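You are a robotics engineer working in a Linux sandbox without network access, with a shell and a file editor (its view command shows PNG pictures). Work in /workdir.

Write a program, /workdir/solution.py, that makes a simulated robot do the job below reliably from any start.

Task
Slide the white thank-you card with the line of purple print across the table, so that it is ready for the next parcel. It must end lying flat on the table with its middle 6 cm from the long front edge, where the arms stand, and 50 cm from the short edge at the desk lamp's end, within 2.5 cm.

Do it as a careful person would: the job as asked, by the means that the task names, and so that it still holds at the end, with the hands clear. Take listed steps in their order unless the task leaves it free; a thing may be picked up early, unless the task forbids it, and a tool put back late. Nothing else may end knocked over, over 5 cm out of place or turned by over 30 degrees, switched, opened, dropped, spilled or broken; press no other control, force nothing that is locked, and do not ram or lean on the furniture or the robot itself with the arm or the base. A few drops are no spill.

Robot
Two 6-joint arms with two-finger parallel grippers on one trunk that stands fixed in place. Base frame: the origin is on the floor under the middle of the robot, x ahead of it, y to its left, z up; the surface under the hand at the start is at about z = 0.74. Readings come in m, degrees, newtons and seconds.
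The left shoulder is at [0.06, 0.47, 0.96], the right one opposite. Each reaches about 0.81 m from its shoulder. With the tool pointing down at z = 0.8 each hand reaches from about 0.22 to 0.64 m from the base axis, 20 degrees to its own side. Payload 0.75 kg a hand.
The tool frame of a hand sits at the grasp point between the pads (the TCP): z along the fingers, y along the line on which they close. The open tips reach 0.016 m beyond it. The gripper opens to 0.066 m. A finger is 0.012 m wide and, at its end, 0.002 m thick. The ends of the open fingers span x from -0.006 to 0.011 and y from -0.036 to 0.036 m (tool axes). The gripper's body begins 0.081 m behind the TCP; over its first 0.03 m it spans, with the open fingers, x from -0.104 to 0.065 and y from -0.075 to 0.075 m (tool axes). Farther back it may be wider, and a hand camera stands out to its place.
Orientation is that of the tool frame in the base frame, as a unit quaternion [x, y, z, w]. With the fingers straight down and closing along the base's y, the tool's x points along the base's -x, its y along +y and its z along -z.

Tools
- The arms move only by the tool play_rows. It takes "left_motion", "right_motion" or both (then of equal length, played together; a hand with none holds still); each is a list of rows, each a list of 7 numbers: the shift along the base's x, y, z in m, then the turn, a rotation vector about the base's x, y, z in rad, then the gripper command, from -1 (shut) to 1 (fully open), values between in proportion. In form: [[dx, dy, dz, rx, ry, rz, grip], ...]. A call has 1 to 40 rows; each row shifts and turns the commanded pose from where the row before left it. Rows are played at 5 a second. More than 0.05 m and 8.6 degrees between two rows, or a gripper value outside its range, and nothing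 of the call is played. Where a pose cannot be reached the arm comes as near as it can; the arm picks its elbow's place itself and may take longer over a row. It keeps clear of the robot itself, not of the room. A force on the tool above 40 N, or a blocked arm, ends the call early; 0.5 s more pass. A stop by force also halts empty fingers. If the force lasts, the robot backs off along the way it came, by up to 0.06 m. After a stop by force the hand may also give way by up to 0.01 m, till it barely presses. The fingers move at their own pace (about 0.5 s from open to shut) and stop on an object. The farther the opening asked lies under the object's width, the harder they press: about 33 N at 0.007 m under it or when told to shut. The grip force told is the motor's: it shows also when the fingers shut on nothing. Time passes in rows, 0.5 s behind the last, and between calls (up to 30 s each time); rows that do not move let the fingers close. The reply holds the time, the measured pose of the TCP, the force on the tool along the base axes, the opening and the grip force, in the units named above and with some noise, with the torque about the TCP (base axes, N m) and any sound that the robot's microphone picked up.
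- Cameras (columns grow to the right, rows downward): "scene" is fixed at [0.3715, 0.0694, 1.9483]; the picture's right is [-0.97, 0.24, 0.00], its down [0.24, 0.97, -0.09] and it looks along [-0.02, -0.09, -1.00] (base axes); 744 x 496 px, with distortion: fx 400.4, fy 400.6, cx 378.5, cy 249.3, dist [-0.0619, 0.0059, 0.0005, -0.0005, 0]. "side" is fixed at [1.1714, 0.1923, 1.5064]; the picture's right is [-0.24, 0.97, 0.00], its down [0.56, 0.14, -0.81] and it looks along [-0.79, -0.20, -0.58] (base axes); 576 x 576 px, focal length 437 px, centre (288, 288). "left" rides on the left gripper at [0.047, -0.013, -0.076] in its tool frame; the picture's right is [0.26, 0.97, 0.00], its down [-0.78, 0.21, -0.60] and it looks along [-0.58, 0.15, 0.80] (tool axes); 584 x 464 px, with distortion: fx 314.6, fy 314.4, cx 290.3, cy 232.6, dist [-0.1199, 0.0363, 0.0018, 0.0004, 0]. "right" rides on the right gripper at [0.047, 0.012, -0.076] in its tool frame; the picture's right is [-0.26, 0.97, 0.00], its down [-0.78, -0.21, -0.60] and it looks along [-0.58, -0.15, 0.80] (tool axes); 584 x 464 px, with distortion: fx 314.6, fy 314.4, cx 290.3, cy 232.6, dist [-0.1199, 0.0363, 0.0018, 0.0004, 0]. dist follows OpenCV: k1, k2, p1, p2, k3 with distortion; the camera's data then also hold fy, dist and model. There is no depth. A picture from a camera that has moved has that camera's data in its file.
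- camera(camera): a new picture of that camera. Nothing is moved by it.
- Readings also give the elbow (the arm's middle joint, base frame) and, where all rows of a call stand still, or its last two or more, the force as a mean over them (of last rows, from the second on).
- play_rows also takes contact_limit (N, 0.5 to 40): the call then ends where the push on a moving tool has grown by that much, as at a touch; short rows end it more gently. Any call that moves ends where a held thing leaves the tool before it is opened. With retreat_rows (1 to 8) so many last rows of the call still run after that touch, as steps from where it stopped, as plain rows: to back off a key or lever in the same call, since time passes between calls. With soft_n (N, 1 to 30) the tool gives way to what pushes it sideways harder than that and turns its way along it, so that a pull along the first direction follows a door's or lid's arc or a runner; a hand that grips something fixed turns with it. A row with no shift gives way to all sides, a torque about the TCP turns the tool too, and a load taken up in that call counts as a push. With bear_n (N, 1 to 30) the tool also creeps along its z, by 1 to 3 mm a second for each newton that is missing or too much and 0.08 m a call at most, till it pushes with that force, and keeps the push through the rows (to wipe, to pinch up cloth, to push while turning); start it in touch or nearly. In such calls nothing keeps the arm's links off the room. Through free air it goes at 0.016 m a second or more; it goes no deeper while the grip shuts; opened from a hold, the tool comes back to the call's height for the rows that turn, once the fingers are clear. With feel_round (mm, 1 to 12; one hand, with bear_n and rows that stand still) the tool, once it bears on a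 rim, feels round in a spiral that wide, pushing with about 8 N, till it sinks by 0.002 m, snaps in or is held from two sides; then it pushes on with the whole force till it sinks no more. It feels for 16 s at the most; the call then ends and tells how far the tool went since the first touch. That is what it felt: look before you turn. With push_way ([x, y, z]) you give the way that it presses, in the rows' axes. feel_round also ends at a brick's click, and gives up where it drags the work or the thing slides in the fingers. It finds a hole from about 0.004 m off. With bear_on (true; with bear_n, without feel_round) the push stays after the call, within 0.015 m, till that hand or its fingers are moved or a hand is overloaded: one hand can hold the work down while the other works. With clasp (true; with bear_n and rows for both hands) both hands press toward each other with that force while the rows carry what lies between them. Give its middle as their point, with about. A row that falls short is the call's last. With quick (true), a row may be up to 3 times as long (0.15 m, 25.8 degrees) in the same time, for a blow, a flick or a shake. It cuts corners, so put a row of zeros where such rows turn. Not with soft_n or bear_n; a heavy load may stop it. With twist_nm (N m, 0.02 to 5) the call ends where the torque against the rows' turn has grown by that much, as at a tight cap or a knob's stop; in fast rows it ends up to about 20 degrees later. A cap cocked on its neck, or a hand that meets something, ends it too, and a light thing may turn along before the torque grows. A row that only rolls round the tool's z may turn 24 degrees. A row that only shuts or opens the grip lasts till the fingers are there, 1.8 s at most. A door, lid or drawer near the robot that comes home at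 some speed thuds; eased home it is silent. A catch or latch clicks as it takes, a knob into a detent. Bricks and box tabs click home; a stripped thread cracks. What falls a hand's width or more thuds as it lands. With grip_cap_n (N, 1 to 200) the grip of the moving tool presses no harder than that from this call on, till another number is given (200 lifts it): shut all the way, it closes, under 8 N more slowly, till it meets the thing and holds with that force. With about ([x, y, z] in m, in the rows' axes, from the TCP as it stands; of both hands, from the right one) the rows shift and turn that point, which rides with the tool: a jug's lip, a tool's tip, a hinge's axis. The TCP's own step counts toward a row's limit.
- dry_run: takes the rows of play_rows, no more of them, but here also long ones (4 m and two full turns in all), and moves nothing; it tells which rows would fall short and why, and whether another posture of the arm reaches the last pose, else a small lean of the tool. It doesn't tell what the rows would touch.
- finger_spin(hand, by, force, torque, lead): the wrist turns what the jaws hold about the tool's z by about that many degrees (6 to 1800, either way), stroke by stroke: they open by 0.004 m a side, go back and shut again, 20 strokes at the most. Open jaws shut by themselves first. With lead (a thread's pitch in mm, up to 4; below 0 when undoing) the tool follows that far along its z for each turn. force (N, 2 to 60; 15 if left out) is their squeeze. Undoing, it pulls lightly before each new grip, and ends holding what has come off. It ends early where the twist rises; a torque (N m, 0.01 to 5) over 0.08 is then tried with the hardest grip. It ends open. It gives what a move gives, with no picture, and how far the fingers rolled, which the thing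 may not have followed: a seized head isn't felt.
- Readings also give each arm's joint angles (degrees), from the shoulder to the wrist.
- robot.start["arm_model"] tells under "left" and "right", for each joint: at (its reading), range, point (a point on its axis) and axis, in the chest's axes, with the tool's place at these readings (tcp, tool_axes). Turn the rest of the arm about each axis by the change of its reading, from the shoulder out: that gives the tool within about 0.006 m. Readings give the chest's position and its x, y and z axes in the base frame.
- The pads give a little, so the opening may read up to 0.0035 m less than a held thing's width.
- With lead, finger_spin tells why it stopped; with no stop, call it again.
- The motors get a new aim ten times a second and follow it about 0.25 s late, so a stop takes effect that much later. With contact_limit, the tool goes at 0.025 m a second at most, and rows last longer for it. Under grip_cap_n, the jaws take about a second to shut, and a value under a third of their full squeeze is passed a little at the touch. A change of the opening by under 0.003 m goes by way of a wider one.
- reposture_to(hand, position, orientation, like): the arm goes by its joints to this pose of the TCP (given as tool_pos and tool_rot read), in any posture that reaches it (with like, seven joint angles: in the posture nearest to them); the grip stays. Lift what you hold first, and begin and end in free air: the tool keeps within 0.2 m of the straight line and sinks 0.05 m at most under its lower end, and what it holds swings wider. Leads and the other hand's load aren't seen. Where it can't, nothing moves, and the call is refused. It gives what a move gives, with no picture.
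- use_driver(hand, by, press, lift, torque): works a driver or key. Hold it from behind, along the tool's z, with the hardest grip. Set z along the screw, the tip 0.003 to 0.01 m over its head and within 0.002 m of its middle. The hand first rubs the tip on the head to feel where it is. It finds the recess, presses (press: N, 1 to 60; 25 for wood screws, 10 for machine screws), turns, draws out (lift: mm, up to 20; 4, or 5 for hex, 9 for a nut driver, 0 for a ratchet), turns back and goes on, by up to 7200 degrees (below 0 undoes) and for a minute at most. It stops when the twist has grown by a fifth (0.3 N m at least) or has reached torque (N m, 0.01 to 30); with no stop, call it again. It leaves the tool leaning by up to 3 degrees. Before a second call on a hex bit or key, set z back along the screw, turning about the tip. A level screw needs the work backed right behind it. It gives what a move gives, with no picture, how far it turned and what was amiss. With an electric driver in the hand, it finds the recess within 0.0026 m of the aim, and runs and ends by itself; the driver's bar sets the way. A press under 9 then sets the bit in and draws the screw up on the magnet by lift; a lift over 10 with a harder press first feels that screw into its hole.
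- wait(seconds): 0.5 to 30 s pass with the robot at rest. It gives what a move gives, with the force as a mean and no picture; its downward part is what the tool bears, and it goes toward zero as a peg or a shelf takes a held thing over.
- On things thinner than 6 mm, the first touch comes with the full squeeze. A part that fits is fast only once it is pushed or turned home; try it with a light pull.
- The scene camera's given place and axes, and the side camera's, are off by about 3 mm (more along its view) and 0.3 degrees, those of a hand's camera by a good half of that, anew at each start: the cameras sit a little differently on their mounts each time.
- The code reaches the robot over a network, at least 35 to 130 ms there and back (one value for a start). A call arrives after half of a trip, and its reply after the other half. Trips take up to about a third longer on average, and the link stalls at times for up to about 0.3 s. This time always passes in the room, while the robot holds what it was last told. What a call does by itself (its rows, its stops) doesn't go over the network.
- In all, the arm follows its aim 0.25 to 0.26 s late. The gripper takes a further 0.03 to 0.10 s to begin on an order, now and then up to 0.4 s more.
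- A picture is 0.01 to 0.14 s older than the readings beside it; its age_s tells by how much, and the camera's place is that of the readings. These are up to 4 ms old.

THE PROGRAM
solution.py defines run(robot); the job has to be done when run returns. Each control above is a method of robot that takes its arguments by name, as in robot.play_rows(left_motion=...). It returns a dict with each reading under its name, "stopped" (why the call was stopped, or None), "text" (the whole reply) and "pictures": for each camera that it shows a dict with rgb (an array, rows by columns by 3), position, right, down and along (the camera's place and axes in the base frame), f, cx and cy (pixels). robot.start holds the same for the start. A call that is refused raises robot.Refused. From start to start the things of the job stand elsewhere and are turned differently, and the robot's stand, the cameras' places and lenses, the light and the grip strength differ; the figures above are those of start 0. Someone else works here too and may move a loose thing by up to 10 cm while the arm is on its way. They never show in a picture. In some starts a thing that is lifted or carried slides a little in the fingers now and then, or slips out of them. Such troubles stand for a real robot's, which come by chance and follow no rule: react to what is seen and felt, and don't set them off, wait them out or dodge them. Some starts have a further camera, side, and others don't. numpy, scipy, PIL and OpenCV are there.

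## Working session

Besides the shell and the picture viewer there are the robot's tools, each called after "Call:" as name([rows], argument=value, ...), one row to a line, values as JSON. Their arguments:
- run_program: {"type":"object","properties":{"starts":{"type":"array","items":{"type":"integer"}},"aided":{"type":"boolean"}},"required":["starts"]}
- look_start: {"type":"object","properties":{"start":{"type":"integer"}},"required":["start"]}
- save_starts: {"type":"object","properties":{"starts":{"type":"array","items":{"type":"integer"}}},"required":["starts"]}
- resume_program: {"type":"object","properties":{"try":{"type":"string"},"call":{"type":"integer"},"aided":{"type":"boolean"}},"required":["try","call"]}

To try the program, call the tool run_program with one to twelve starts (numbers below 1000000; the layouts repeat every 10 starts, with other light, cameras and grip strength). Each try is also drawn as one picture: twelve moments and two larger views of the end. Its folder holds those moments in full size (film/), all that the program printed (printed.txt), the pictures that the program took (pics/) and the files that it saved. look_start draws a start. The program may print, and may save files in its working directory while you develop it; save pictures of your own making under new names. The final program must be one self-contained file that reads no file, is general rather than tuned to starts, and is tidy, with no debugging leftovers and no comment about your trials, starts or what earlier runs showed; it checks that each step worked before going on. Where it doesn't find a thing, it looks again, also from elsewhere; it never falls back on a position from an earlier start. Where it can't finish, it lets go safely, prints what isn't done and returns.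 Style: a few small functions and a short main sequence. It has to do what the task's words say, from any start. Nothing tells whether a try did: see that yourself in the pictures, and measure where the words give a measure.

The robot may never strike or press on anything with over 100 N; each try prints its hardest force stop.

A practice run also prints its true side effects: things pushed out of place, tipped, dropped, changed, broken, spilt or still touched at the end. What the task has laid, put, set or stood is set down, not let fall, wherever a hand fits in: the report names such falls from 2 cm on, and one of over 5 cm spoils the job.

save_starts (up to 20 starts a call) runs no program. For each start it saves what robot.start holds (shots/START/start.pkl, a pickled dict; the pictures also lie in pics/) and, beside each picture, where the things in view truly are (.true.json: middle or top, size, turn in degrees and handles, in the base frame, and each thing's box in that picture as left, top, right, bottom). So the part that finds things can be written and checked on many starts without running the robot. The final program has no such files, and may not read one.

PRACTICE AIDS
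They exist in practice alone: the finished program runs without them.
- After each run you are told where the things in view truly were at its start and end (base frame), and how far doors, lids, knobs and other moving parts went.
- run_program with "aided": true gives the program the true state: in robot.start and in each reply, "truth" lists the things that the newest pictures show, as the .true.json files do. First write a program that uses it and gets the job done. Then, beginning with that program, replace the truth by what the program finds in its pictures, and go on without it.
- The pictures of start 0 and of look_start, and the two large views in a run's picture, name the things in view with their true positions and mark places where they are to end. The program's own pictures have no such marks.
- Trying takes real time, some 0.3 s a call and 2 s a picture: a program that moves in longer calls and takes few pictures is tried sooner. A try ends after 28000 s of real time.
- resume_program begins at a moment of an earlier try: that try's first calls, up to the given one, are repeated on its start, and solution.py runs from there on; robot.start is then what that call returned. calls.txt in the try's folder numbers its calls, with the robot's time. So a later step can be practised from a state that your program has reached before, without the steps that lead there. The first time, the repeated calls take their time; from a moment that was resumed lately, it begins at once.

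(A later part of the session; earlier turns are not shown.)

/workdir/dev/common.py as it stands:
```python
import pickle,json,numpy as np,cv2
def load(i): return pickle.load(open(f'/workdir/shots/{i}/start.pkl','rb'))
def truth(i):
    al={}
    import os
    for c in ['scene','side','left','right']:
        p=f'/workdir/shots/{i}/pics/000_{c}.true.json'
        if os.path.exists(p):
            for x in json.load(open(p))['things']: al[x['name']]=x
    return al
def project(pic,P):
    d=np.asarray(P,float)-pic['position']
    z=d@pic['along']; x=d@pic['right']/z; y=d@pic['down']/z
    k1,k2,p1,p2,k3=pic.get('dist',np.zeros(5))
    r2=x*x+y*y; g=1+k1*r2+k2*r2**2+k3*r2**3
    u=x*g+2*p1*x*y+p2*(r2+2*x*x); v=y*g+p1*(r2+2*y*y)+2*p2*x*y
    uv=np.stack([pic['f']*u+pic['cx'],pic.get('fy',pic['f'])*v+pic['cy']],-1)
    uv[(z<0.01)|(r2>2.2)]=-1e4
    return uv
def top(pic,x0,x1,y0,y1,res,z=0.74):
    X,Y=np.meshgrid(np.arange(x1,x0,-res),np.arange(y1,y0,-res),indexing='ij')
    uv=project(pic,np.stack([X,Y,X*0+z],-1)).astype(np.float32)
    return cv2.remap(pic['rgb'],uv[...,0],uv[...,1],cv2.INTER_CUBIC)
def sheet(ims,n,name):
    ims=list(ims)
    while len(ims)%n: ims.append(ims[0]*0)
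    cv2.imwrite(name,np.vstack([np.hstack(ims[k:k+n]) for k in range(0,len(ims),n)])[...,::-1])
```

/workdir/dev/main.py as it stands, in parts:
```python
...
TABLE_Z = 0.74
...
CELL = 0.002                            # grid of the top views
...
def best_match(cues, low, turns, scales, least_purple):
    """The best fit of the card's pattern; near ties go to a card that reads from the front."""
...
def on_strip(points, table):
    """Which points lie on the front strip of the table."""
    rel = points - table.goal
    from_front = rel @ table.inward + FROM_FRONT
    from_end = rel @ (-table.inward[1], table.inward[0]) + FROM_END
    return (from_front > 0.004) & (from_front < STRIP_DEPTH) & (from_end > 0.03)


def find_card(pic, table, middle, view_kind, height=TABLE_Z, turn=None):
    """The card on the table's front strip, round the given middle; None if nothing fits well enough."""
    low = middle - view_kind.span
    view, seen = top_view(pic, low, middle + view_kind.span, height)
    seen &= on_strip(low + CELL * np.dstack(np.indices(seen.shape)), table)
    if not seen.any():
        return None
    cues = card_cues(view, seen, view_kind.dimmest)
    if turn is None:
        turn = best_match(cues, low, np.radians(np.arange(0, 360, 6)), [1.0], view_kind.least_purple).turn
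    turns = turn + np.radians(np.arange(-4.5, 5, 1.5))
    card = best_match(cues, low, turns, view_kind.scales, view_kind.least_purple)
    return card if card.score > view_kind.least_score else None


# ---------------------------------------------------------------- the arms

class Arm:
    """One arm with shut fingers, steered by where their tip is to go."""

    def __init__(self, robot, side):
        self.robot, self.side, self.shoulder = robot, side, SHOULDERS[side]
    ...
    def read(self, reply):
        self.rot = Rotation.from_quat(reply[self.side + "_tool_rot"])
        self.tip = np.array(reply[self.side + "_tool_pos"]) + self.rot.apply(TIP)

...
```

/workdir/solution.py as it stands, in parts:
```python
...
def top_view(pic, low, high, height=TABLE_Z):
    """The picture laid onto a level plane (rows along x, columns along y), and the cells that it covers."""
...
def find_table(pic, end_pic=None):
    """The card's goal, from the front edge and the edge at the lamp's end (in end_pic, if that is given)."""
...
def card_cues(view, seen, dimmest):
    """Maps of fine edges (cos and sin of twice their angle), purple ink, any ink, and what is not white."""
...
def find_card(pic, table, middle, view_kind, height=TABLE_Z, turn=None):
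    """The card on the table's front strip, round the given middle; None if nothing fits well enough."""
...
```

View /workdir/runs/013_start80453/film.png

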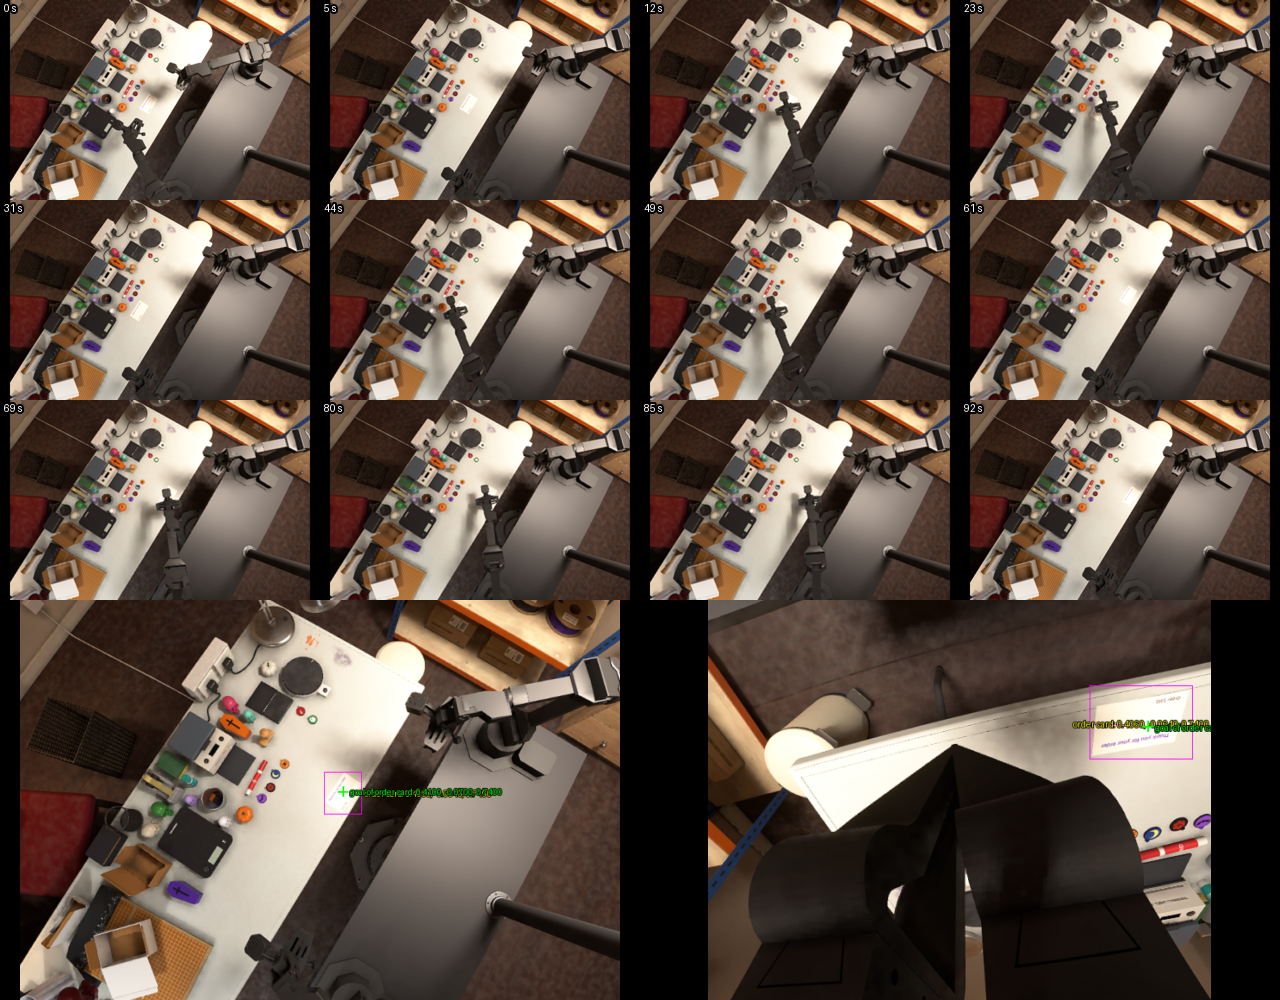

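```bash
cd /workdir; for d in runs/013_start*; do echo "$d: $(ls $d/pics | grep png | sed 's/.png//' | tail -n +5 | tr '\n' ' ')"; done; cat runs/013_start80453/pics/005_scene.json | head -c 700; echo
cat > /tmp/re.py <<'EOF'
import sys,glob,json,cv2,numpy as np
sys.path.insert(0,'/workdir')
import solution as S
def load(p):
    j=json.load(open(p[:-4]+'.json'))
    d={k:(np.array(v) if isinstance(v,list) else v) for k,v in j.items()}
    d['rgb']=cv2.imread(p)[...,::-1].copy()
    return d
for st in ['80453','24681','13794','47207']:
    print('==',st)
    for cam in ['scene','side']:
        ps=sorted(glob.glob(f'/workdir/runs/013_start{st}/pics/*_{cam}.png'))
        t=S.find_table(load(ps[1])) or S.find_table(load(ps[0]))
        if not t: print(cam,'no table'); continue
        for p in ps[2:]:
            c=S.find_card(load(p),t,t.goal+0.12*t.inward,S.FIXED)
            print(p.split('/')[-1], c and (round(float(c.score)),np.round(c.place,3),np.round(t.goal-c.place,3)))
EOF
OMP_NUM_THREADS=1 python3 /tmp/re.py
```

```text
runs/013_start13794: 003_scene 004_side 005_scene 006_side 009_left 019_left 023_left 025_scene 026_side 029_left 039_left 047_scene 048_side 
runs/013_start24681: 003_scene 004_side 005_scene 006_side 009_right 018_right 021_right 024_scene 025_side 028_right 036_right 043_scene 044_side 047_right 058_right 065_scene 066_side 
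runs/013_start38916: 003_scene 004_side 005_scene 006_side 009_left 019_left 026_scene 027_side 
runs/013_start47207: 003_scene 004_side 005_scene 006_side 009_right 019_right 023_right 025_scene 026_side 029_right 039_right 046_scene 047_side 
runs/013_start57312: 003_scene 004_side 005_scene 006_side 009_right 019_right 027_scene 028_side 
runs/013_start66025: 003_scene 004_side 005_scene 006_side 009_left 020_left 029_scene 030_side 
runs/013_start72538: 003_scene 004_side 005_scene 006_side 009_left 020_left 028_scene 029_side 
runs/013_start80453: 003_scene 004_side 005_scene 006_side 009_left 023_left 026_left 029_scene 030_side 033_left 045_left 054_scene 055_side 058_left 072_left 080_scene 081_side 
runs/013_start91370: 003_scene 004_side 005_scene 006_side 009_left 021_left 029_scene 030_side 
runs/013_start99149: 003_scene 004_side 005_scene 006_side 009_left 020_left 028_scene 029_side 
{"position": [0.3637, 0.1269, 1.9434], "right": [-0.8535, -0.5211, 0.0], "down": [-0.5167, 0.8462, -0.1301], "along": [0.0678, -0.111, -0.9915], "f": 431.1, "cx": 378.5, "cy": 249.3, "fy": 431.3, "dist": [-0.0619, 0.0059, 0.0005, -0.0005, 0], "model": "radial", "age_s": 0.049}Traceback (most recent call last):
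  File "/tmp/re.py", line 1, in <module>
    import sys,glob,json,cv2,numpy as np
    import re
  File "/tmp/re.py", line 1, in <module>
    import sys,glob,json,cv2,numpy as np
    from .decoder import JSONDecoder, JSONDecodeError
    from json import scanner
    NUMBER_RE = re.compile(
AttributeError: module 're' has no attribute 'compile' (consider renaming '/tmp/re.py' since it has the same name as the standard library module named 're' and prevents importing that standard library module)
```

```bash
cd /workdir; mv /tmp/re.py dev/replay.py; OMP_NUM_THREADS=1 python3 dev/replay.py; cmp solution.py runs/013_start99149/solution.py && echo "same as tried"
```

```text
== 80453
005_scene.png (705, array([0.518, 0.061]), array([-0.104, -0.128]))
029_scene.png (765, array([0.548, 0.137]), array([-0.134, -0.204]))
054_scene.png (619, array([ 0.432, -0.059]), array([-0.018, -0.008]))
080_scene.png (603, array([ 0.41 , -0.065]), array([ 0.004, -0.002]))
006_side.png (698, array([0.515, 0.053]), array([-0.1  , -0.132]))
030_side.png (739, array([0.545, 0.131]), array([-0.13, -0.21]))
055_side.png (665, array([ 0.429, -0.067]), array([-0.014, -0.012]))
081_side.png (642, array([ 0.405, -0.075]), array([ 0.01 , -0.004]))
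== 24681
005_scene.png (819, array([ 0.522, -0.034]), array([-0.156, -0.078]))
024_scene.png (840, array([0.494, 0.044]), array([-0.128, -0.156]))
043_scene.png (762, array([ 0.37 , -0.102]), array([-0.004, -0.01 ]))
065_scene.png (715, array([ 0.366, -0.114]), array([0.   , 0.002]))
006_side.png (794, array([ 0.515, -0.039]), array([-0.154, -0.084]))
025_side.png (759, array([0.485, 0.037]), array([-0.124, -0.16 ]))
044_side.png (368, array([ 0.361, -0.081]), array([ 0.   , -0.042]))
066_side.png (310, array([ 0.357, -0.079]), array([ 0.004, -0.044]))
== 13794
005_scene.png (818, array([0.508, 0.068]), array([-0.154, -0.134]))
025_scene.png (836, array([ 0.504, -0.012]), array([-0.15 , -0.054]))
047_scene.png (820, array([ 0.354, -0.07 ]), array([0.   , 0.004]))
006_side.png (677, array([0.513, 0.062]), array([-0.158, -0.136]))
026_side.png (659, array([ 0.509, -0.018]), array([-0.154, -0.056]))
048_side.png (738, array([ 0.361, -0.074]), array([-0.006,  0.   ]))
== 47207
005_scene.png (199, array([ 0.566, -0.044]), array([-0.104, -0.072]))
025_scene.png (189, array([ 0.5 , -0.04]), array([-0.038, -0.076]))
046_scene.png (488, array([ 0.466, -0.118]), array([-0.004,  0.002]))
006_side.png (801, array([ 0.56 , -0.042]), array([-0.1  , -0.074]))
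026_side.png (743, array([ 0.492, -0.034]), array([-0.032, -0.082]))
047_side.png (803, array([ 0.458, -0.114]), array([ 0.002, -0.002]))
same as tried
```

```bash
cd /workdir; cat > dev/v.py <<'EOF'
import sys,json,cv2,numpy as np
sys.path.insert(0,'/workdir')
import solution as S
def load(p):
    j=json.load(open(p[:-4]+'.json'))
    d={k:(np.array(v) if isinstance(v,list) else v) for k,v in j.items()}
    d['rgb']=cv2.imread(p)[...,::-1].copy()
    return d
pic=load('/workdir/runs/013_start24681/pics/066_side.png')
t=S.find_table(load('/workdir/runs/013_start24681/pics/004_side.png'))
low=t.goal-(0.08,0.16); view,seen=S.top_view(pic,low,t.goal+(0.1,0.16))
cues=S.card_cues(view,seen,0.5)
a=cv2.resize(np.uint8(view),None,fx=3.6,fy=3.6,interpolation=cv2.INTER_CUBIC)
b=np.dstack([cues[2],np.hypot(cues[0],cues[1]),cues[4]])*255
b=cv2.resize(np.uint8(b),None,fx=3.6,fy=3.6,interpolation=cv2.INTER_NEAREST)
r=np.vstack([a,b]); l=cv2.resize(pic['rgb'],(r.shape[0],r.shape[0]))
cv2.imwrite('/workdir/dev/v.png',np.hstack([l,r])[...,::-1])
EOF
python3 dev/v.py
```

```text
(no output)
```

View /workdir/dev/v.png

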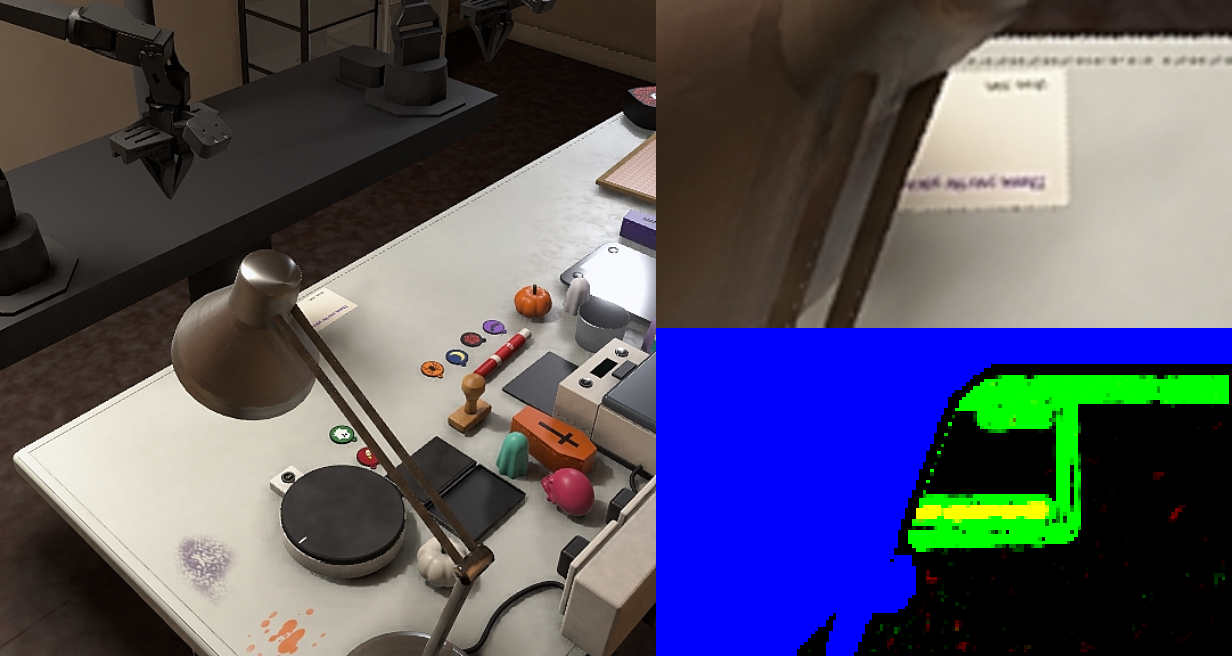

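```bash
cd /workdir; cp solution.py dev/v13.py; python3 - <<'EOF'
s=open('dev/main.py').read()
old=s[s.index('def find_card('):s.index('# ---------------------------------------------------------------- the arms')]
new='''def find_card(pic, table, middle, view_kind, height=TABLE_Z, turn=None):
    """The card on the table's front strip, round the given middle; None if nothing fits well enough."""
    low = middle - view_kind.span
    view, seen = top_view(pic, low, middle + view_kind.span, height)
    places = low + CELL * np.dstack(np.indices(seen.shape))
    seen &= on_strip(places, table)
    if not seen.any():
        return None
    cues = card_cues(view, seen, view_kind.dimmest)
    if turn is None:
        turn = best_match(cues, low, np.radians(np.arange(0, 360, 6)), [1.0], view_kind.least_purple).turn
    turns = turn + np.radians(np.arange(-4.5, 5, 1.5))
    card = best_match(cues, low, turns, view_kind.scales, view_kind.least_purple)
    if card.score <= view_kind.least_score:
        return None
    # Fit it again without the last map, so that a thing hiding part of the card does not push the fit aside.
    nearby = np.linalg.norm(places - card.place, axis=2) < 0.12
    return best_match(cues[:-1] * nearby, low, turns, [card.scale], view_kind.least_purple)


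'''
s=s.replace(old,new)
open('dev/main.py','w').write(s)
EOF
nproc; cat > dev/cmp.py <<'EOF'
import sys,glob,json,cv2,numpy as np,os
sys.path.insert(0,'/workdir/dev')
cv2.setNumThreads(1)
import v13 as A, main as B
from multiprocessing import Pool
def load(p):
    j=json.load(open(p[:-4]+'.json'))
    d={k:(np.array(v) if isinstance(v,list) else v) for k,v in j.items()}
    d['rgb']=cv2.imread(p)[...,::-1].copy()
    return d
def job(a):
    d,cam=a; out=[]
    ps=sorted(glob.glob(f'{d}/pics/*_{cam}.png'))
    if len(ps)<3: return out
    t=A.find_table(load(ps[1])) or A.find_table(load(ps[0]))
    if not t: return [(d,cam,'notable')]
    for p in ps[2:]:
        pic=load(p)
        r=[M.find_card(pic,t,t.goal+0.12*t.inward,M.FIXED) for M in (A,B)]
        if r[0] is None: out.append((p,'none',r[1])); continue
        out.append((p,round(float(np.linalg.norm(r[0].place-r[1].place)),3),[(round(float(c.score)),np.round(t.goal-c.place,3).tolist()) for c in r]))
    return out
if __name__=='__main__':
    jobs=[(d,c) for d in sorted(glob.glob('/workdir/runs/01[0-3]_*')) for c in('scene','side')]
    res=sum(Pool(os.cpu_count()).map(job,jobs,1),[])
    print(len(res))
    for r in res:
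        if r[1]!=0: print(r)
EOF
OMP_NUM_THREADS=1 timeout 570 python3 dev/cmp.py
```

```text
2
159
('/workdir/runs/011_start709/pics/027_scene.png', 'none', None)
('/workdir/runs/011_start709/pics/049_scene.png', 'none', None)
('/workdir/runs/013_start24681/pics/044_side.png', 0.024, [(368, [0.0, -0.042]), (551, [-0.002, -0.018])])
('/workdir/runs/013_start24681/pics/066_side.png', 0.038, [(310, [0.004, -0.044]), (473, [0.004, -0.006])])
```

```bash
cd /workdir; cat dev/t.py
```

```text
import sys; sys.path.insert(0,'/workdir')
from common import load,truth
import solution as S, numpy as np, cv2, os, glob, pickle, json
from multiprocessing import Pool
cv2.setNumThreads(1); FX=S.FIXED._replace(least_score=-1)
def tab(i): return S.Table(np.array(truth(i%10)['front strip']['top'][:2])+[-0.075,-0.07],np.array([1.,0]))
def blank(p,c):
    p=dict(p); P=np.array([[c[0]+a*0.055,c[1]+b*0.08,0.74] for a,b in((1,1),(1,-1),(-1,-1),(-1,1))]); uv=S.project(p,P).T
    m=cv2.fillPoly(np.zeros(p['rgb'].shape[:2],np.uint8),[np.int32(uv)],1); p['rgb']=cv2.inpaint(p['rgb'],m,3,cv2.INPAINT_TELEA); return p
def fixed(a):
    i,cam=a; p=load(i)['pictures'][cam]; T=S.find_table(p); t=tab(i); c=np.array(truth(i)['order card']['centre'][:2])
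    if not T: return i,cam,None
    k=S.find_card(p,T,T.goal+0.12*T.inward,FX); f=S.find_card(blank(p,c),T,T.goal+0.12*T.inward,FX)
    return i,cam,round(float(k.score)),round(float(f.score)),(((k.place-T.goal)-(c-t.goal))*1000).round().tolist(),((f.place-t.goal)*1000).round().tolist()
def hand(a):
    name,i,k,p,tip,c=a
    o=S.FINGER_OUTLINE if k=='left' else S.FINGER_OUTLINE*(-1,1)+(2*p['cx'],0)
    p=dict(p,clear=cv2.fillPoly(np.ones(p['rgb'].shape[:2],np.uint8),[np.int32(o)],0)); touch=tip[2]<0.76
    r=S.find_card(p,tab(i),tip[:2],(S.TOUCHING if touch else S.HOVERING)._replace(least_score=-1),tip[2] if touch else 0.74,np.radians(270) if touch else None)
    e=(tip[:2]+(r.place-tip[:2])/r.scale-c)*1000
    return f'{name} {r.score:.0f} ({e[0]:.0f},{e[1]:.0f}) {np.degrees(r.turn):.0f} {r.scale:.2f}'
if __name__=='__main__':
    P=Pool(2)
    if 'fixed' in sys.argv:
      for cam in('scene','side'):
        R=P.map(fixed,[(int(i),cam) for i in os.listdir('/workdir/shots') if cam in load(i)['pictures']])
        print(cam,'no table',[r[0] for r in R if r[2] is None]); R=[r for r in R if r[2] is not None]
        print(' low',[(r[0],r[2],r[4]) for r in sorted(R,key=lambda r:r[2])[:6]]); print(' false',[(r[0],r[3],r[5]) for r in sorted(R,key=lambda r:r[3])[-6:]])
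        E=np.array([r[4] for r in R]); print(' err',E.mean(0).round(1),E.std(0).round(1),np.abs(E).max(0))
    if 'hand' in sys.argv:
        J=[]
        for f in sorted(glob.glob('/workdir/runs/007*/log.pkl')):
            i=int(f.split('/')[3][9:])
            for tag,k,q,tip in pickle.load(open(f,'rb')):
                if k in('left','right'): J.append((f'{i}{tag}',i,k,q['pictures'][k],tip,np.array([t for t in q['truth'] if t['name']=='order card'][0]['centre'][:2])))
        print(' | '.join(P.map(hand,J)))
```

```bash
cd /workdir/dev; OMP_NUM_THREADS=1 python3 t.py hand > /tmp/old.txt; cp main.py ../solution.py; OMP_NUM_THREADS=1 python3 t.py hand > /tmp/new.txt; python3 - <<'EOF'
a=open('/tmp/old.txt').read().strip().split(' | '); b=open('/tmp/new.txt').read().strip().split(' | ')
print(len(a),len(b))
for x,y in zip(a,b):
    if x.split()[2:]!=y.split()[2:]: print(x,'->',y)
EOF
awk 'length>120{print FNR": "length}' ../solution.py
```

```text
28 28
```

Call:
run_program(starts=[310560,428171,150932,673343,289714,540485,817256,762907,395828,904619])

```text
start 310560: the program ran to its end; ended at 56 s after 45 calls; force stops 0; side effects: none; picture: runs/014_start310560/film.png
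truly, at the start (base frame, m): order card middle [0.357, 0.093, 0.74], turned -90.0 degrees; front strip top [0.435, 0.0, 0.74], turned -90.0 degrees; printed pumpkin middle [0.605, 0.18, 0.767], turned -90.0 degrees; bat charm middle [0.591, 0.103, 0.741], turned -80.0 degrees; rose charm middle [0.585, 0.055, 0.741], turned -50.0 degrees; moon charm middle [0.597, 0.003, 0.741], turned -110.0 degrees; postal scale tare button middle [0.614, 0.295, 0.759], slid to -0.0 (shut 0.0, open 0.002); marker pen middle [0.643, 0.056, 0.749], turned 4.0 degrees; small ghost figurine middle [0.649, 0.237, 0.769], turned -78.0 degrees; spider charm middle [0.589, -0.044, 0.741], turned -102.0 degrees; marker pen cap middle [0.647, 0.002, 0.749], turned 4.0 degrees; broken-off print support middle [0.704, 0.19, 0.749], turned -90.0 degrees; ghost charm middle [0.591, -0.235, 0.741], turned -72.0 degrees; scrap tin middle [0.72, 0.19, 0.765], turned -90.0 degrees; broken-off print support middle [0.72, 0.19, 0.749], turned -90.0 degrees; power key of the postal scale middle [0.614, 0.405, 0.759], slid to -0.0 (shut 0.0, open 0.002)
truly, at the end (base frame, m): order card middle [0.358, -0.059, 0.74], turned -90.0 degrees; front strip top [0.435, 0.0, 0.74], turned -90.0 degrees; power key of the postal scale middle [0.614, 0.405, 0.759], slid to -0.0 (shut 0.0, open 0.002); postal scale tare button middle [0.614, 0.295, 0.759], slid to -0.0 (shut 0.0, open 0.002); ghost charm middle [0.591, -0.235, 0.741], turned -72.0 degrees; key of the turntable middle [0.605, -0.35, 0.757], slid to -0.0 (shut 0.0, open 0.002); small coffin box lid middle [0.635, 0.511, 0.772], turned -90.0 degrees; small coffin box middle [0.635, 0.511, 0.755], turned -90.0 degrees
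truly, parts that move: postal scale tare button slides from 0 (shut) to 2 (open) mm: -0 at the start, -0 to -0 on the way, -0 at the end; power key of the postal scale slides from 0 (shut) to 2 (open) mm: -0 at the start, -0 to -0 on the way, -0 at the end; key of the turntable slides from 0 (shut) to 2 (open) mm: -0 at the start, -0 to -0 on the way, -0 at the end
Done: the card lies at its goal and the hands are clear.

start 428171: the program ran to its end; ended at 32 s after 23 calls; force stops 0; side effects: none; picture: runs/014_start428171/film.png
truly, at the start (base frame, m): order card middle [0.519, -0.039, 0.74], turned -90.0 degrees; front strip top [0.435, -0.05, 0.74], turned -90.0 degrees; ghost charm middle [0.591, -0.285, 0.741], turned -72.0 degrees; key of the turntable middle [0.605, -0.4, 0.757], slid to -0.0 (shut 0.0, open 0.002); candle charm middle [0.644, -0.291, 0.741], turned -120.0 degrees; turntable plate middle [0.7, -0.4, 0.771], turned to -0.0 degrees (shut 0.0, open 360.0); spider charm middle [0.589, -0.094, 0.741], turned -102.0 degrees; display turntable middle [0.683, -0.4, 0.753], turned -90.0 degrees; ink pad middle [0.719, -0.258, 0.747], turned -90.0 degrees; rubber stamp middle [0.69, -0.14, 0.779], turned -90.0 degrees; moon charm middle [0.597, -0.047, 0.741], turned -110.0 degrees; printed pumpkin middle [0.605, 0.13, 0.767], turned -90.0 degrees; bat charm middle [0.591, 0.053, 0.741], turned -80.0 degrees; marker pen cap middle [0.647, -0.048, 0.749], turned 4.0 degrees; rose charm middle [0.585, 0.005, 0.741], turned -50.0 degrees; ink pad lid middle [0.791, -0.258, 0.742], turned to 180.0 degrees (shut 0.0, open 180.0)
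truly, at the end (base frame, m): order card middle [0.367, -0.114, 0.74], turned -89.0 degrees; front strip top [0.435, -0.05, 0.74], turned -90.0 degrees; power key of the postal scale middle [0.614, 0.355, 0.759], slid to -0.0 (shut 0.0, open 0.002); ghost charm middle [0.591, -0.285, 0.741], turned -72.0 degrees; small coffin box lid middle [0.635, 0.461, 0.772], turned -90.0 degrees; key of the turntable middle [0.605, -0.4, 0.757], slid to -0.0 (shut 0.0, open 0.002); small coffin box middle [0.635, 0.461, 0.755], turned -90.0 degrees; postal scale tare button middle [0.614, 0.245, 0.759], slid to -0.0 (shut 0.0, open 0.002); right dust flap of the large white mailer box middle [0.637, 0.623, 0.844], turned to 125.0 degrees (shut 0.0, open 200.0)
truly, parts that move: key of the turntable slides from 0 (shut) to 2 (open) mm: -0 at the start, -0 to -0 on the way, -0 at the end; turntable plate turns from 0 (shut) to 360 (open) degrees: -0 at the start, -0 to -0 on the way, -0 at the end; ink pad lid turns from 0 (shut) to 180 (open) degrees: 180 at the start, 180 to 180 on the way, 180 at the end; power key of the postal scale slides from 0 (shut) to 2 (open) mm: -0 at the start, -0 to -0 on the way, -0 at the end; postal scale tare button slides from 0 (shut) to 2 (open) mm: -0 at the start, -0 to -0 on the way, -0 at the end; right dust flap of the large white mailer box turns from 0 (shut) to 200 (open) degrees: 125 at the start, 125 to 125 on the way, 125 at the end; print key of the label printer slides from 0 (shut) to 2 (open) mm: -0 at the start, -0 to -0 on the way, -0 at the end
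Done: the card lies at its goal and the hands are clear.

start 150932: the program ran to its end; ended at 32 s after 25 calls; force stops 0; side effects: none; picture: runs/014_start150932/film.png
truly, at the start (base frame, m): order card middle [0.494, -0.057, 0.74], turned -90.0 degrees; front strip top [0.485, -0.05, 0.74], turned -90.0 degrees; ghost charm middle [0.641, -0.285, 0.741], turned -72.0 degrees; spider charm middle [0.639, -0.094, 0.741], turned -102.0 degrees; key of the turntable middle [0.655, -0.4, 0.757], slid to -0.0 (shut 0.0, open 0.002); rose charm middle [0.635, 0.005, 0.741], turned -50.0 degrees; candle charm middle [0.694, -0.291, 0.741], turned -120.0 degrees; bat charm middle [0.641, 0.053, 0.741], turned -80.0 degrees; printed pumpkin middle [0.655, 0.13, 0.767], turned -90.0 degrees; moon charm middle [0.647, -0.047, 0.741], turned -110.0 degrees; marker pen middle [0.693, 0.006, 0.749], turned 4.0 degrees; rubber stamp middle [0.74, -0.14, 0.779], turned -90.0 degrees; marker pen cap middle [0.697, -0.048, 0.749], turned 4.0 degrees; turntable plate middle [0.75, -0.4, 0.771], turned to -0.0 degrees (shut 0.0, open 360.0); postal scale tare button middle [0.664, 0.245, 0.759], slid to -0.0 (shut 0.0, open 0.002); ink pad middle [0.769, -0.258, 0.747], turned -90.0 degrees
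truly, at the end (base frame, m): order card middle [0.413, -0.116, 0.74], turned -90.0 degrees; front strip top [0.485, -0.05, 0.74], turned -90.0 degrees
truly, parts that move: key of the turntable slides from 0 (shut) to 2 (open) mm: -0 at the start, -0 to -0 on the way, -0 at the end; turntable plate turns from 0 (shut) to 360 (open) degrees: -0 at the start, -0 to -0 on the way, -0 at the end; postal scale tare button slides from 0 (shut) to 2 (open) mm: -0 at the start, -0 to -0 on the way, -0 at the end; power key of the postal scale slides from 0 (shut) to 2 (open) mm: -0 at the start, -0 to -0 on the way, -0 at the end
Done: the card lies at its goal and the hands are clear.

start 673343: the program ran to its end; ended at 35 s after 26 calls; force stops 0; side effects: none; picture: runs/014_start673343/film.png
truly, at the start (base frame, m): order card middle [0.515, 0.063, 0.74], turned -90.0 degrees; front strip top [0.485, 0.0, 0.74], turned -90.0 degrees; spider charm middle [0.639, -0.044, 0.741], turned -102.0 degrees; ghost charm middle [0.641, -0.235, 0.741], turned -72.0 degrees; moon charm middle [0.647, 0.003, 0.741], turned -110.0 degrees; rose charm middle [0.635, 0.055, 0.741], turned -50.0 degrees; candle charm middle [0.694, -0.241, 0.741], turned -120.0 degrees; marker pen cap middle [0.697, 0.002, 0.749], turned 4.0 degrees; key of the turntable middle [0.655, -0.35, 0.757], slid to -0.0 (shut 0.0, open 0.002); rubber stamp middle [0.74, -0.09, 0.779], turned -90.0 degrees; bat charm middle [0.641, 0.103, 0.741], turned -80.0 degrees; marker pen middle [0.693, 0.056, 0.749], turned 4.0 degrees; printed pumpkin middle [0.655, 0.18, 0.767], turned -90.0 degrees; ink pad middle [0.769, -0.208, 0.747], turned -90.0 degrees
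truly, at the end (base frame, m): order card middle [0.422, -0.064, 0.74], turned -90.0 degrees; front strip top [0.485, 0.0, 0.74], turned -90.0 degrees; power key of the postal scale middle [0.664, 0.405, 0.759], slid to -0.0 (shut 0.0, open 0.002)
truly, parts that move: key of the turntable slides from 0 (shut) to 2 (open) mm: -0 at the start, -0 to -0 on the way, -0 at the end; postal scale tare button slides from 0 (shut) to 2 (open) mm: -0 at the start, -0 to -0 on the way, -0 at the end; power key of the postal scale slides from 0 (shut) to 2 (open) mm: -0 at the start, -0 to -0 on the way, -0 at the end
Done: the card lies at its goal and the hands are clear.

start 289714: the program ran to its end; ended at 37 s after 25 calls; force stops 0; side effects: none; picture: runs/014_start289714/film.png
truly, at the start (base frame, m): order card middle [0.511, 0.063, 0.74], turned -90.0 degrees; front strip top [0.435, 0.0, 0.74], turned -90.0 degrees; spider charm middle [0.589, -0.045, 0.741], turned -102.0 degrees; ghost charm middle [0.591, -0.235, 0.741], turned -72.0 degrees; moon charm middle [0.597, 0.003, 0.741], turned -110.0 degrees; rose charm middle [0.585, 0.055, 0.741], turned -50.0 degrees; candle charm middle [0.644, -0.241, 0.741], turned -120.0 degrees; marker pen cap middle [0.647, 0.002, 0.749], turned 4.0 degrees; rubber stamp middle [0.69, -0.09, 0.779], turned -90.0 degrees; printed pumpkin middle [0.605, 0.18, 0.767], turned -90.0 degrees; key of the turntable middle [0.605, -0.35, 0.757], slid to -0.0 (shut 0.0, open 0.002); bat charm middle [0.591, 0.102, 0.741], turned -80.0 degrees; postal scale tare button middle [0.614, 0.295, 0.759], slid to -0.0 (shut 0.0, open 0.002); marker pen middle [0.643, 0.056, 0.749], turned 4.0 degrees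; small ghost figurine middle [0.649, 0.237, 0.769], turned -78.0 degrees; ink pad middle [0.719, -0.208, 0.747], turned -90.0 degrees
truly, at the end (base frame, m): order card middle [0.367, -0.063, 0.74], turned -92.0 degrees; front strip top [0.435, 0.0, 0.74], turned -90.0 degrees; power key of the postal scale middle [0.614, 0.405, 0.759], slid to -0.0 (shut 0.0, open 0.002); ghost charm middle [0.591, -0.235, 0.741], turned -72.0 degrees; key of the turntable middle [0.605, -0.35, 0.757], slid to -0.0 (shut 0.0, open 0.002); postal scale tare button middle [0.614, 0.295, 0.759], slid to -0.0 (shut 0.0, open 0.002); small coffin box lid middle [0.635, 0.511, 0.772], turned -90.0 degrees; small coffin box middle [0.635, 0.511, 0.755], turned -90.0 degrees
truly, parts that move: key of the turntable slides from 0 (shut) to 2 (open) mm: -0 at the start, -0 to -0 on the way, -0 at the end; postal scale tare button slides from 0 (shut) to 2 (open) mm: -0 at the start, -0 to -0 on the way, -0 at the end; power key of the postal scale slides from 0 (shut) to 2 (open) mm: -0 at the start, -0 to -0 on the way, -0 at the end; turntable plate turns from 0 (shut) to 360 (open) degrees: -0 at the start, -0 to -0 on the way, -0 at the end
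Done: the card lies at its goal and the hands are clear.

start 540485: the program ran to its end; ended at 37 s after 27 calls; force stops 0; side effects: none; picture: runs/014_start540485/film.png
truly, at the start (base frame, m): order card middle [0.394, 0.104, 0.74], turned -90.0 degrees; front strip top [0.435, 0.0, 0.74], turned -90.0 degrees; printed pumpkin middle [0.605, 0.18, 0.767], turned -90.0 degrees; bat charm middle [0.591, 0.103, 0.741], turned -80.0 degrees; postal scale tare button middle [0.614, 0.295, 0.759], slid to -0.0 (shut 0.0, open 0.002); rose charm middle [0.585, 0.055, 0.741], turned -50.0 degrees; small ghost figurine middle [0.649, 0.237, 0.769], turned -78.0 degrees; marker pen middle [0.643, 0.056, 0.749], turned 4.0 degrees; moon charm middle [0.597, 0.003, 0.741], turned -110.0 degrees; power key of the postal scale middle [0.614, 0.405, 0.759], slid to -0.0 (shut 0.0, open 0.002); broken-off print support middle [0.704, 0.19, 0.749], turned -90.0 degrees; scrap tin middle [0.72, 0.19, 0.765], turned -90.0 degrees; spider charm middle [0.589, -0.044, 0.741], turned -102.0 degrees; marker pen cap middle [0.647, 0.002, 0.749], turned 4.0 degrees; broken-off print support middle [0.72, 0.19, 0.749], turned -90.0 degrees; broken-off print support middle [0.736, 0.19, 0.749], turned -90.0 degrees
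truly, at the end (base frame, m): order card middle [0.362, -0.062, 0.74], turned -91.0 degrees; front strip top [0.435, 0.0, 0.74], turned -90.0 degrees; power key of the postal scale middle [0.614, 0.405, 0.759], slid to -0.0 (shut 0.0, open 0.002); postal scale tare button middle [0.614, 0.295, 0.759], slid to -0.0 (shut 0.0, open 0.002); ghost charm middle [0.591, -0.235, 0.741], turned -72.0 degrees; key of the turntable middle [0.605, -0.35, 0.757], slid to -0.0 (shut 0.0, open 0.002); small coffin box lid middle [0.635, 0.511, 0.772], turned -90.0 degrees; small coffin box middle [0.635, 0.511, 0.755], turned -90.0 degrees
truly, parts that move: postal scale tare button slides from 0 (shut) to 2 (open) mm: -0 at the start, -0 to -0 on the way, -0 at the end; power key of the postal scale slides from 0 (shut) to 2 (open) mm: -0 at the start, -0 to -0 on the way, -0 at the end; key of the turntable slides from 0 (shut) to 2 (open) mm: -0 at the start, -0 to -0 on the way, -0 at the end
Done: the card lies at its goal and the hands are clear.

start 817256: the program ran to its end; ended at 34 s after 25 calls; force stops 0; side effects: none; picture: runs/014_start817256/film.png
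truly, at the start (base frame, m): order card middle [0.457, 0.032, 0.74], turned -90.0 degrees; front strip top [0.435, 0.05, 0.74], turned -90.0 degrees; ghost charm middle [0.591, -0.185, 0.741], turned -72.0 degrees; rose charm middle [0.585, 0.105, 0.741], turned -50.0 degrees; bat charm middle [0.591, 0.152, 0.741], turned -80.0 degrees; printed pumpkin middle [0.605, 0.23, 0.767], turned -90.0 degrees; moon charm middle [0.597, 0.053, 0.741], turned -110.0 degrees; spider charm middle [0.589, 0.005, 0.741], turned -102.0 degrees; key of the turntable middle [0.605, -0.3, 0.757], slid to -0.0 (shut 0.0, open 0.002); marker pen middle [0.643, 0.106, 0.749], turned 4.0 degrees; candle charm middle [0.644, -0.191, 0.741], turned -120.0 degrees; marker pen cap middle [0.647, 0.052, 0.749], turned 4.0 degrees; small ghost figurine middle [0.649, 0.287, 0.769], turned -78.0 degrees; postal scale tare button middle [0.614, 0.345, 0.759], slid to -0.0 (shut 0.0, open 0.002); rubber stamp middle [0.69, -0.04, 0.779], turned -90.0 degrees; ink pad middle [0.719, -0.158, 0.747], turned -90.0 degrees
truly, at the end (base frame, m): order card middle [0.363, -0.015, 0.74], turned -91.0 degrees; front strip top [0.435, 0.05, 0.74], turned -90.0 degrees; postal scale tare button middle [0.614, 0.345, 0.759], slid to -0.0 (shut 0.0, open 0.002); power key of the postal scale middle [0.614, 0.455, 0.759], slid to -0.0 (shut 0.0, open 0.002); key of the turntable middle [0.605, -0.3, 0.757], slid to -0.0 (shut 0.0, open 0.002); ghost charm middle [0.591, -0.185, 0.741], turned -72.0 degrees; printed pumpkin middle [0.605, 0.23, 0.767], turned -90.0 degrees; small coffin box lid middle [0.635, 0.561, 0.772], turned -90.0 degrees; small ghost figurine middle [0.649, 0.287, 0.769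], turned -78.0 degrees
truly, parts that move: key of the turntable slides from 0 (shut) to 2 (open) mm: -0 at the start, -0 to -0 on the way, -0 at the end; postal scale tare button slides from 0 (shut) to 2 (open) mm: -0 at the start, -0 to -0 on the way, -0 at the end; turntable plate turns from 0 (shut) to 360 (open) degrees: -0 at the start, -0 to -0 on the way, -0 at the end; power key of the postal scale slides from 0 (shut) to 2 (open) mm: -0 at the start, -0 to -0 on the way, -0 at the end
Done: the card lies at its goal and the hands are clear.

start 762907: the program ran to its end; ended at 55 s after 42 calls; force stops 0; side effects: none; picture: runs/014_start762907/film.png
truly, at the start (base frame, m): order card middle [0.564, -0.047, 0.74], turned -90.0 degrees; front strip top [0.535, -0.05, 0.74], turned -90.0 degrees; ghost charm middle [0.691, -0.285, 0.741], turned -72.0 degrees; spider charm middle [0.689, -0.094, 0.741], turned -102.0 degrees; bat charm middle [0.691, 0.053, 0.741], turned -80.0 degrees; rose charm middle [0.685, 0.005, 0.741], turned -50.0 degrees; key of the turntable middle [0.705, -0.4, 0.757], slid to -0.0 (shut 0.0, open 0.002); printed pumpkin middle [0.705, 0.13, 0.767], turned -90.0 degrees
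truly, at the end (base frame, m): order card middle [0.464, -0.114, 0.74], turned -91.0 degrees; front strip top [0.535, -0.05, 0.74], turned -90.0 degrees
truly, parts that move: key of the turntable slides from 0 (shut) to 2 (open) mm: -0 at the start, -0 to -0 on the way, -0 at the end; print key of the label printer slides from 0 (shut) to 2 (open) mm: -0 at the start, -0 to -0 on the way, -0 at the end
Done: the card lies at its goal and the hands are clear.

start 395828: the program ran to its end; ended at 34 s after 26 calls; force stops 0; side effects: none; picture: runs/014_start395828/film.png
truly, at the start (base frame, m): order card middle [0.571, 0.013, 0.74], turned -90.0 degrees; front strip top [0.535, 0.05, 0.74], turned -90.0 degrees; ghost charm middle [0.691, -0.185, 0.741], turned -72.0 degrees; key of the turntable middle [0.705, -0.3, 0.757], slid to -0.0 (shut 0.0, open 0.002); bat charm middle [0.691, 0.152, 0.741], turned -80.0 degrees; rose charm middle [0.685, 0.105, 0.741], turned -50.0 degrees; printed pumpkin middle [0.705, 0.23, 0.767], turned -90.0 degrees; moon charm middle [0.697, 0.053, 0.741], turned -110.0 degrees; candle charm middle [0.744, -0.191, 0.741], turned -120.0 degrees; spider charm middle [0.689, 0.005, 0.741], turned -102.0 degrees
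truly, at the end (base frame, m): order card middle [0.461, -0.02, 0.74], turned -89.0 degrees; front strip top [0.535, 0.05, 0.74], turned -90.0 degrees
truly, parts that move: key of the turntable slides from 0 (shut) to 2 (open) mm: -0 at the start, -0 to -0 on the way, -0 at the end; postal scale tare button slides from 0 (shut) to 2 (open) mm: -0 at the start, -0 to -0 on the way, -0 at the end
Done: the card lies at its goal and the hands are clear.

start 904619: the program ran to its end; ended at 35 s after 24 calls; force stops 0; side effects: none; picture: runs/014_start904619/film.png
truly, at the start (base frame, m): order card middle [0.536, 0.17, 0.74], turned -90.0 degrees; front strip top [0.485, 0.05, 0.74], turned -90.0 degrees; printed pumpkin middle [0.655, 0.23, 0.767], turned -90.0 degrees; bat charm middle [0.641, 0.152, 0.741], turned -80.0 degrees; postal scale tare button middle [0.664, 0.345, 0.759], slid to -0.0 (shut 0.0, open 0.002); rose charm middle [0.635, 0.105, 0.741], turned -50.0 degrees; small ghost figurine middle [0.699, 0.287, 0.769], turned -78.0 degrees; moon charm middle [0.647, 0.053, 0.741], turned -110.0 degrees; marker pen middle [0.693, 0.106, 0.749], turned 4.0 degrees; spider charm middle [0.639, 0.005, 0.741], turned -102.0 degrees; power key of the postal scale middle [0.664, 0.455, 0.759], slid to -0.0 (shut 0.0, open 0.002); ghost charm middle [0.641, -0.185, 0.741], turned -72.0 degrees; marker pen cap middle [0.697, 0.052, 0.749], turned 4.0 degrees; broken-off print support middle [0.754, 0.24, 0.749], turned -90.0 degrees; scrap tin middle [0.77, 0.24, 0.765], turned -90.0 degrees; broken-off print support middle [0.77, 0.24, 0.749], turned -90.0 degrees
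truly, at the end (base frame, m): order card middle [0.421, -0.013, 0.74], turned -89.0 degrees; front strip top [0.485, 0.05, 0.74], turned -90.0 degrees
truly, parts that move: postal scale tare button slides from 0 (shut) to 2 (open) mm: -0 at the start, -0 to -0 on the way, -0 at the end; power key of the postal scale slides from 0 (shut) to 2 (open) mm: -0 at the start, -0 to -0 on the way, -0 at the end; key of the turntable slides from 0 (shut) to 2 (open) mm: -0 at the start, -0 to -0 on the way, -0 at the end
Done: the card lies at its goal and the hands are clear.
```

```bash
cd /workdir; cmp solution.py runs/014_start904619/solution.py && echo "same as tried"; python3 - <<'EOF'
import numpy as np
goal={0:(0.36,-0.07),1:(0.36,-0.12),2:(0.41,-0.12),3:(0.41,-0.07),4:(0.36,-0.07),5:(0.36,-0.07),6:(0.36,-0.02),7:(0.46,-0.12),8:(0.46,-0.02),9:(0.41,-0.02)}
end=[(0.358,-0.059),(0.367,-0.114),(0.413,-0.116),(0.422,-0.064),(0.367,-0.063),(0.362,-0.062),(0.363,-0.015),(0.464,-0.114),(0.461,-0.02),(0.421,-0.013)]
print([round(1000*float(np.linalg.norm(np.subtract(e,goal[i]))),1) for i,e in enumerate(end)])
EOF
for s in 310560 762907; do echo "$s: $(ls runs/014_start$s/pics | grep png | tail -n +5 | tr '\n' ' ')"; done
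sed -i "s/\['80453','24681','13794','47207'\]/['310560','762907']/; s/013_start/014_start/" dev/replay.py; OMP_NUM_THREADS=1 python3 dev/replay.py
```

```text
same as tried
[11.2, 9.2, 5.0, 13.4, 9.9, 8.2, 5.8, 7.2, 1.0, 13.0]
310560: 003_scene.png 004_side.png 005_scene.png 006_side.png 009_left.png 021_left.png 025_left.png 027_scene.png 028_side.png 031_left.png 043_left.png 051_scene.png 052_side.png 
762907: 003_scene.png 004_side.png 005_scene.png 006_side.png 009_right.png 020_right.png 024_right.png 027_scene.png 028_side.png 031_right.png 041_right.png 049_scene.png 050_side.png 
== 310560
005_scene.png (790, array([0.351, 0.098]), array([-0.004, -0.158]))
027_scene.png (769, array([0.371, 0.02 ]), array([-0.024, -0.08 ]))
051_scene.png (757, array([ 0.353, -0.054]), array([-0.006, -0.006]))
006_side.png (608, array([0.359, 0.101]), array([ 0.008, -0.146]))
028_side.png (465, array([0.379, 0.027]), array([-0.012, -0.072]))
052_side.png (573, array([ 0.359, -0.047]), array([0.008, 0.002]))
== 762907
005_scene.png (821, array([ 0.558, -0.049]), array([-0.102, -0.07 ]))
027_scene.png (765, array([ 0.576, -0.105]), array([-0.12 , -0.014]))
049_scene.png (801, array([ 0.458, -0.115]), array([-0.002, -0.004]))
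006_side.png (399, array([ 0.563, -0.047]), array([-0.1 , -0.07]))
028_side.png (370, array([ 0.579, -0.101]), array([-0.116, -0.016]))
050_side.png (496, array([ 0.463, -0.115]), array([ 0.   , -0.002]))
```

View /workdir/runs/014_start762907/film.png

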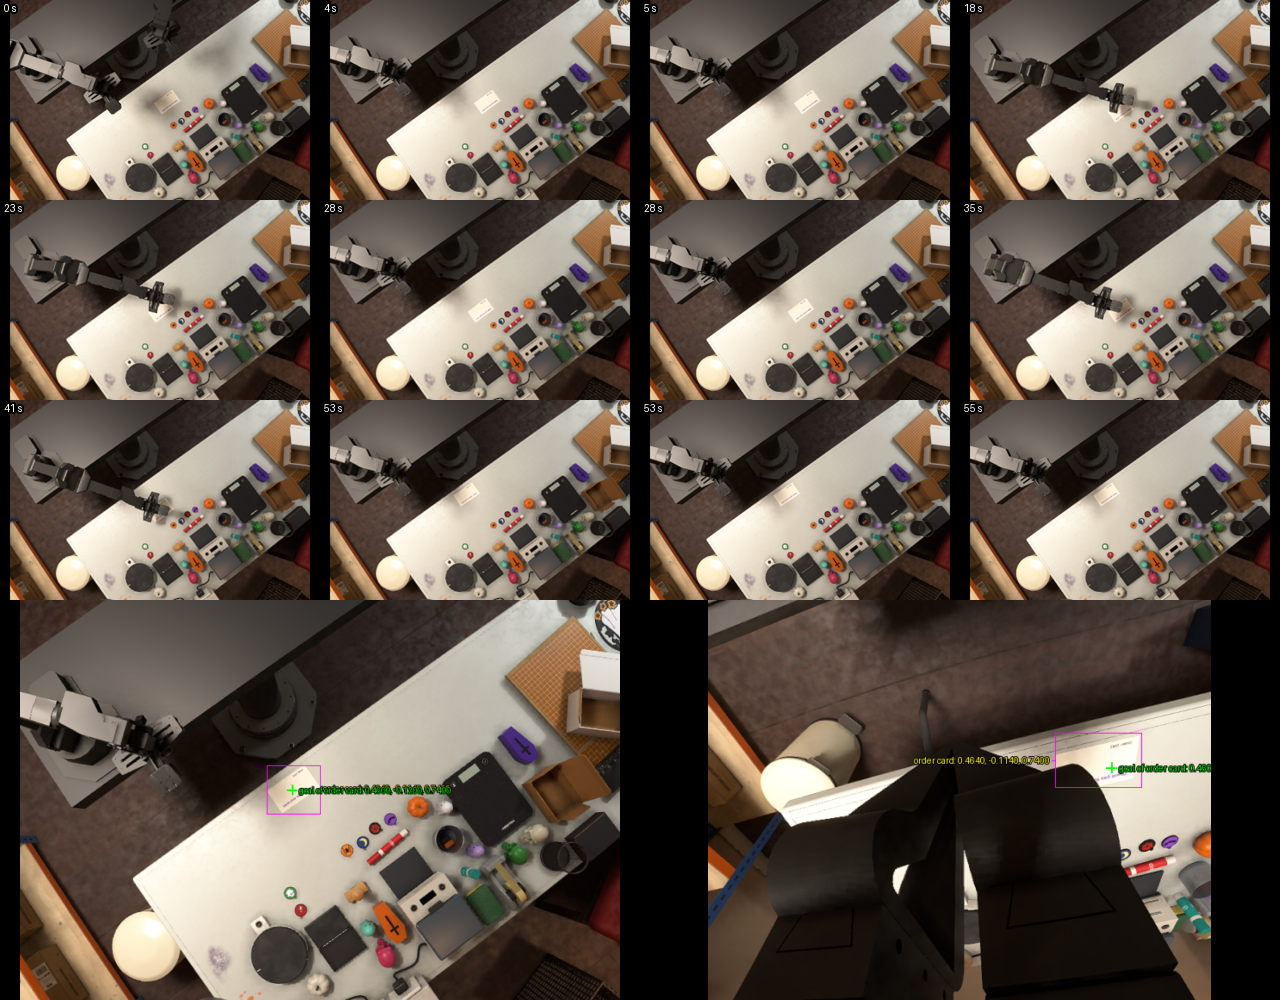

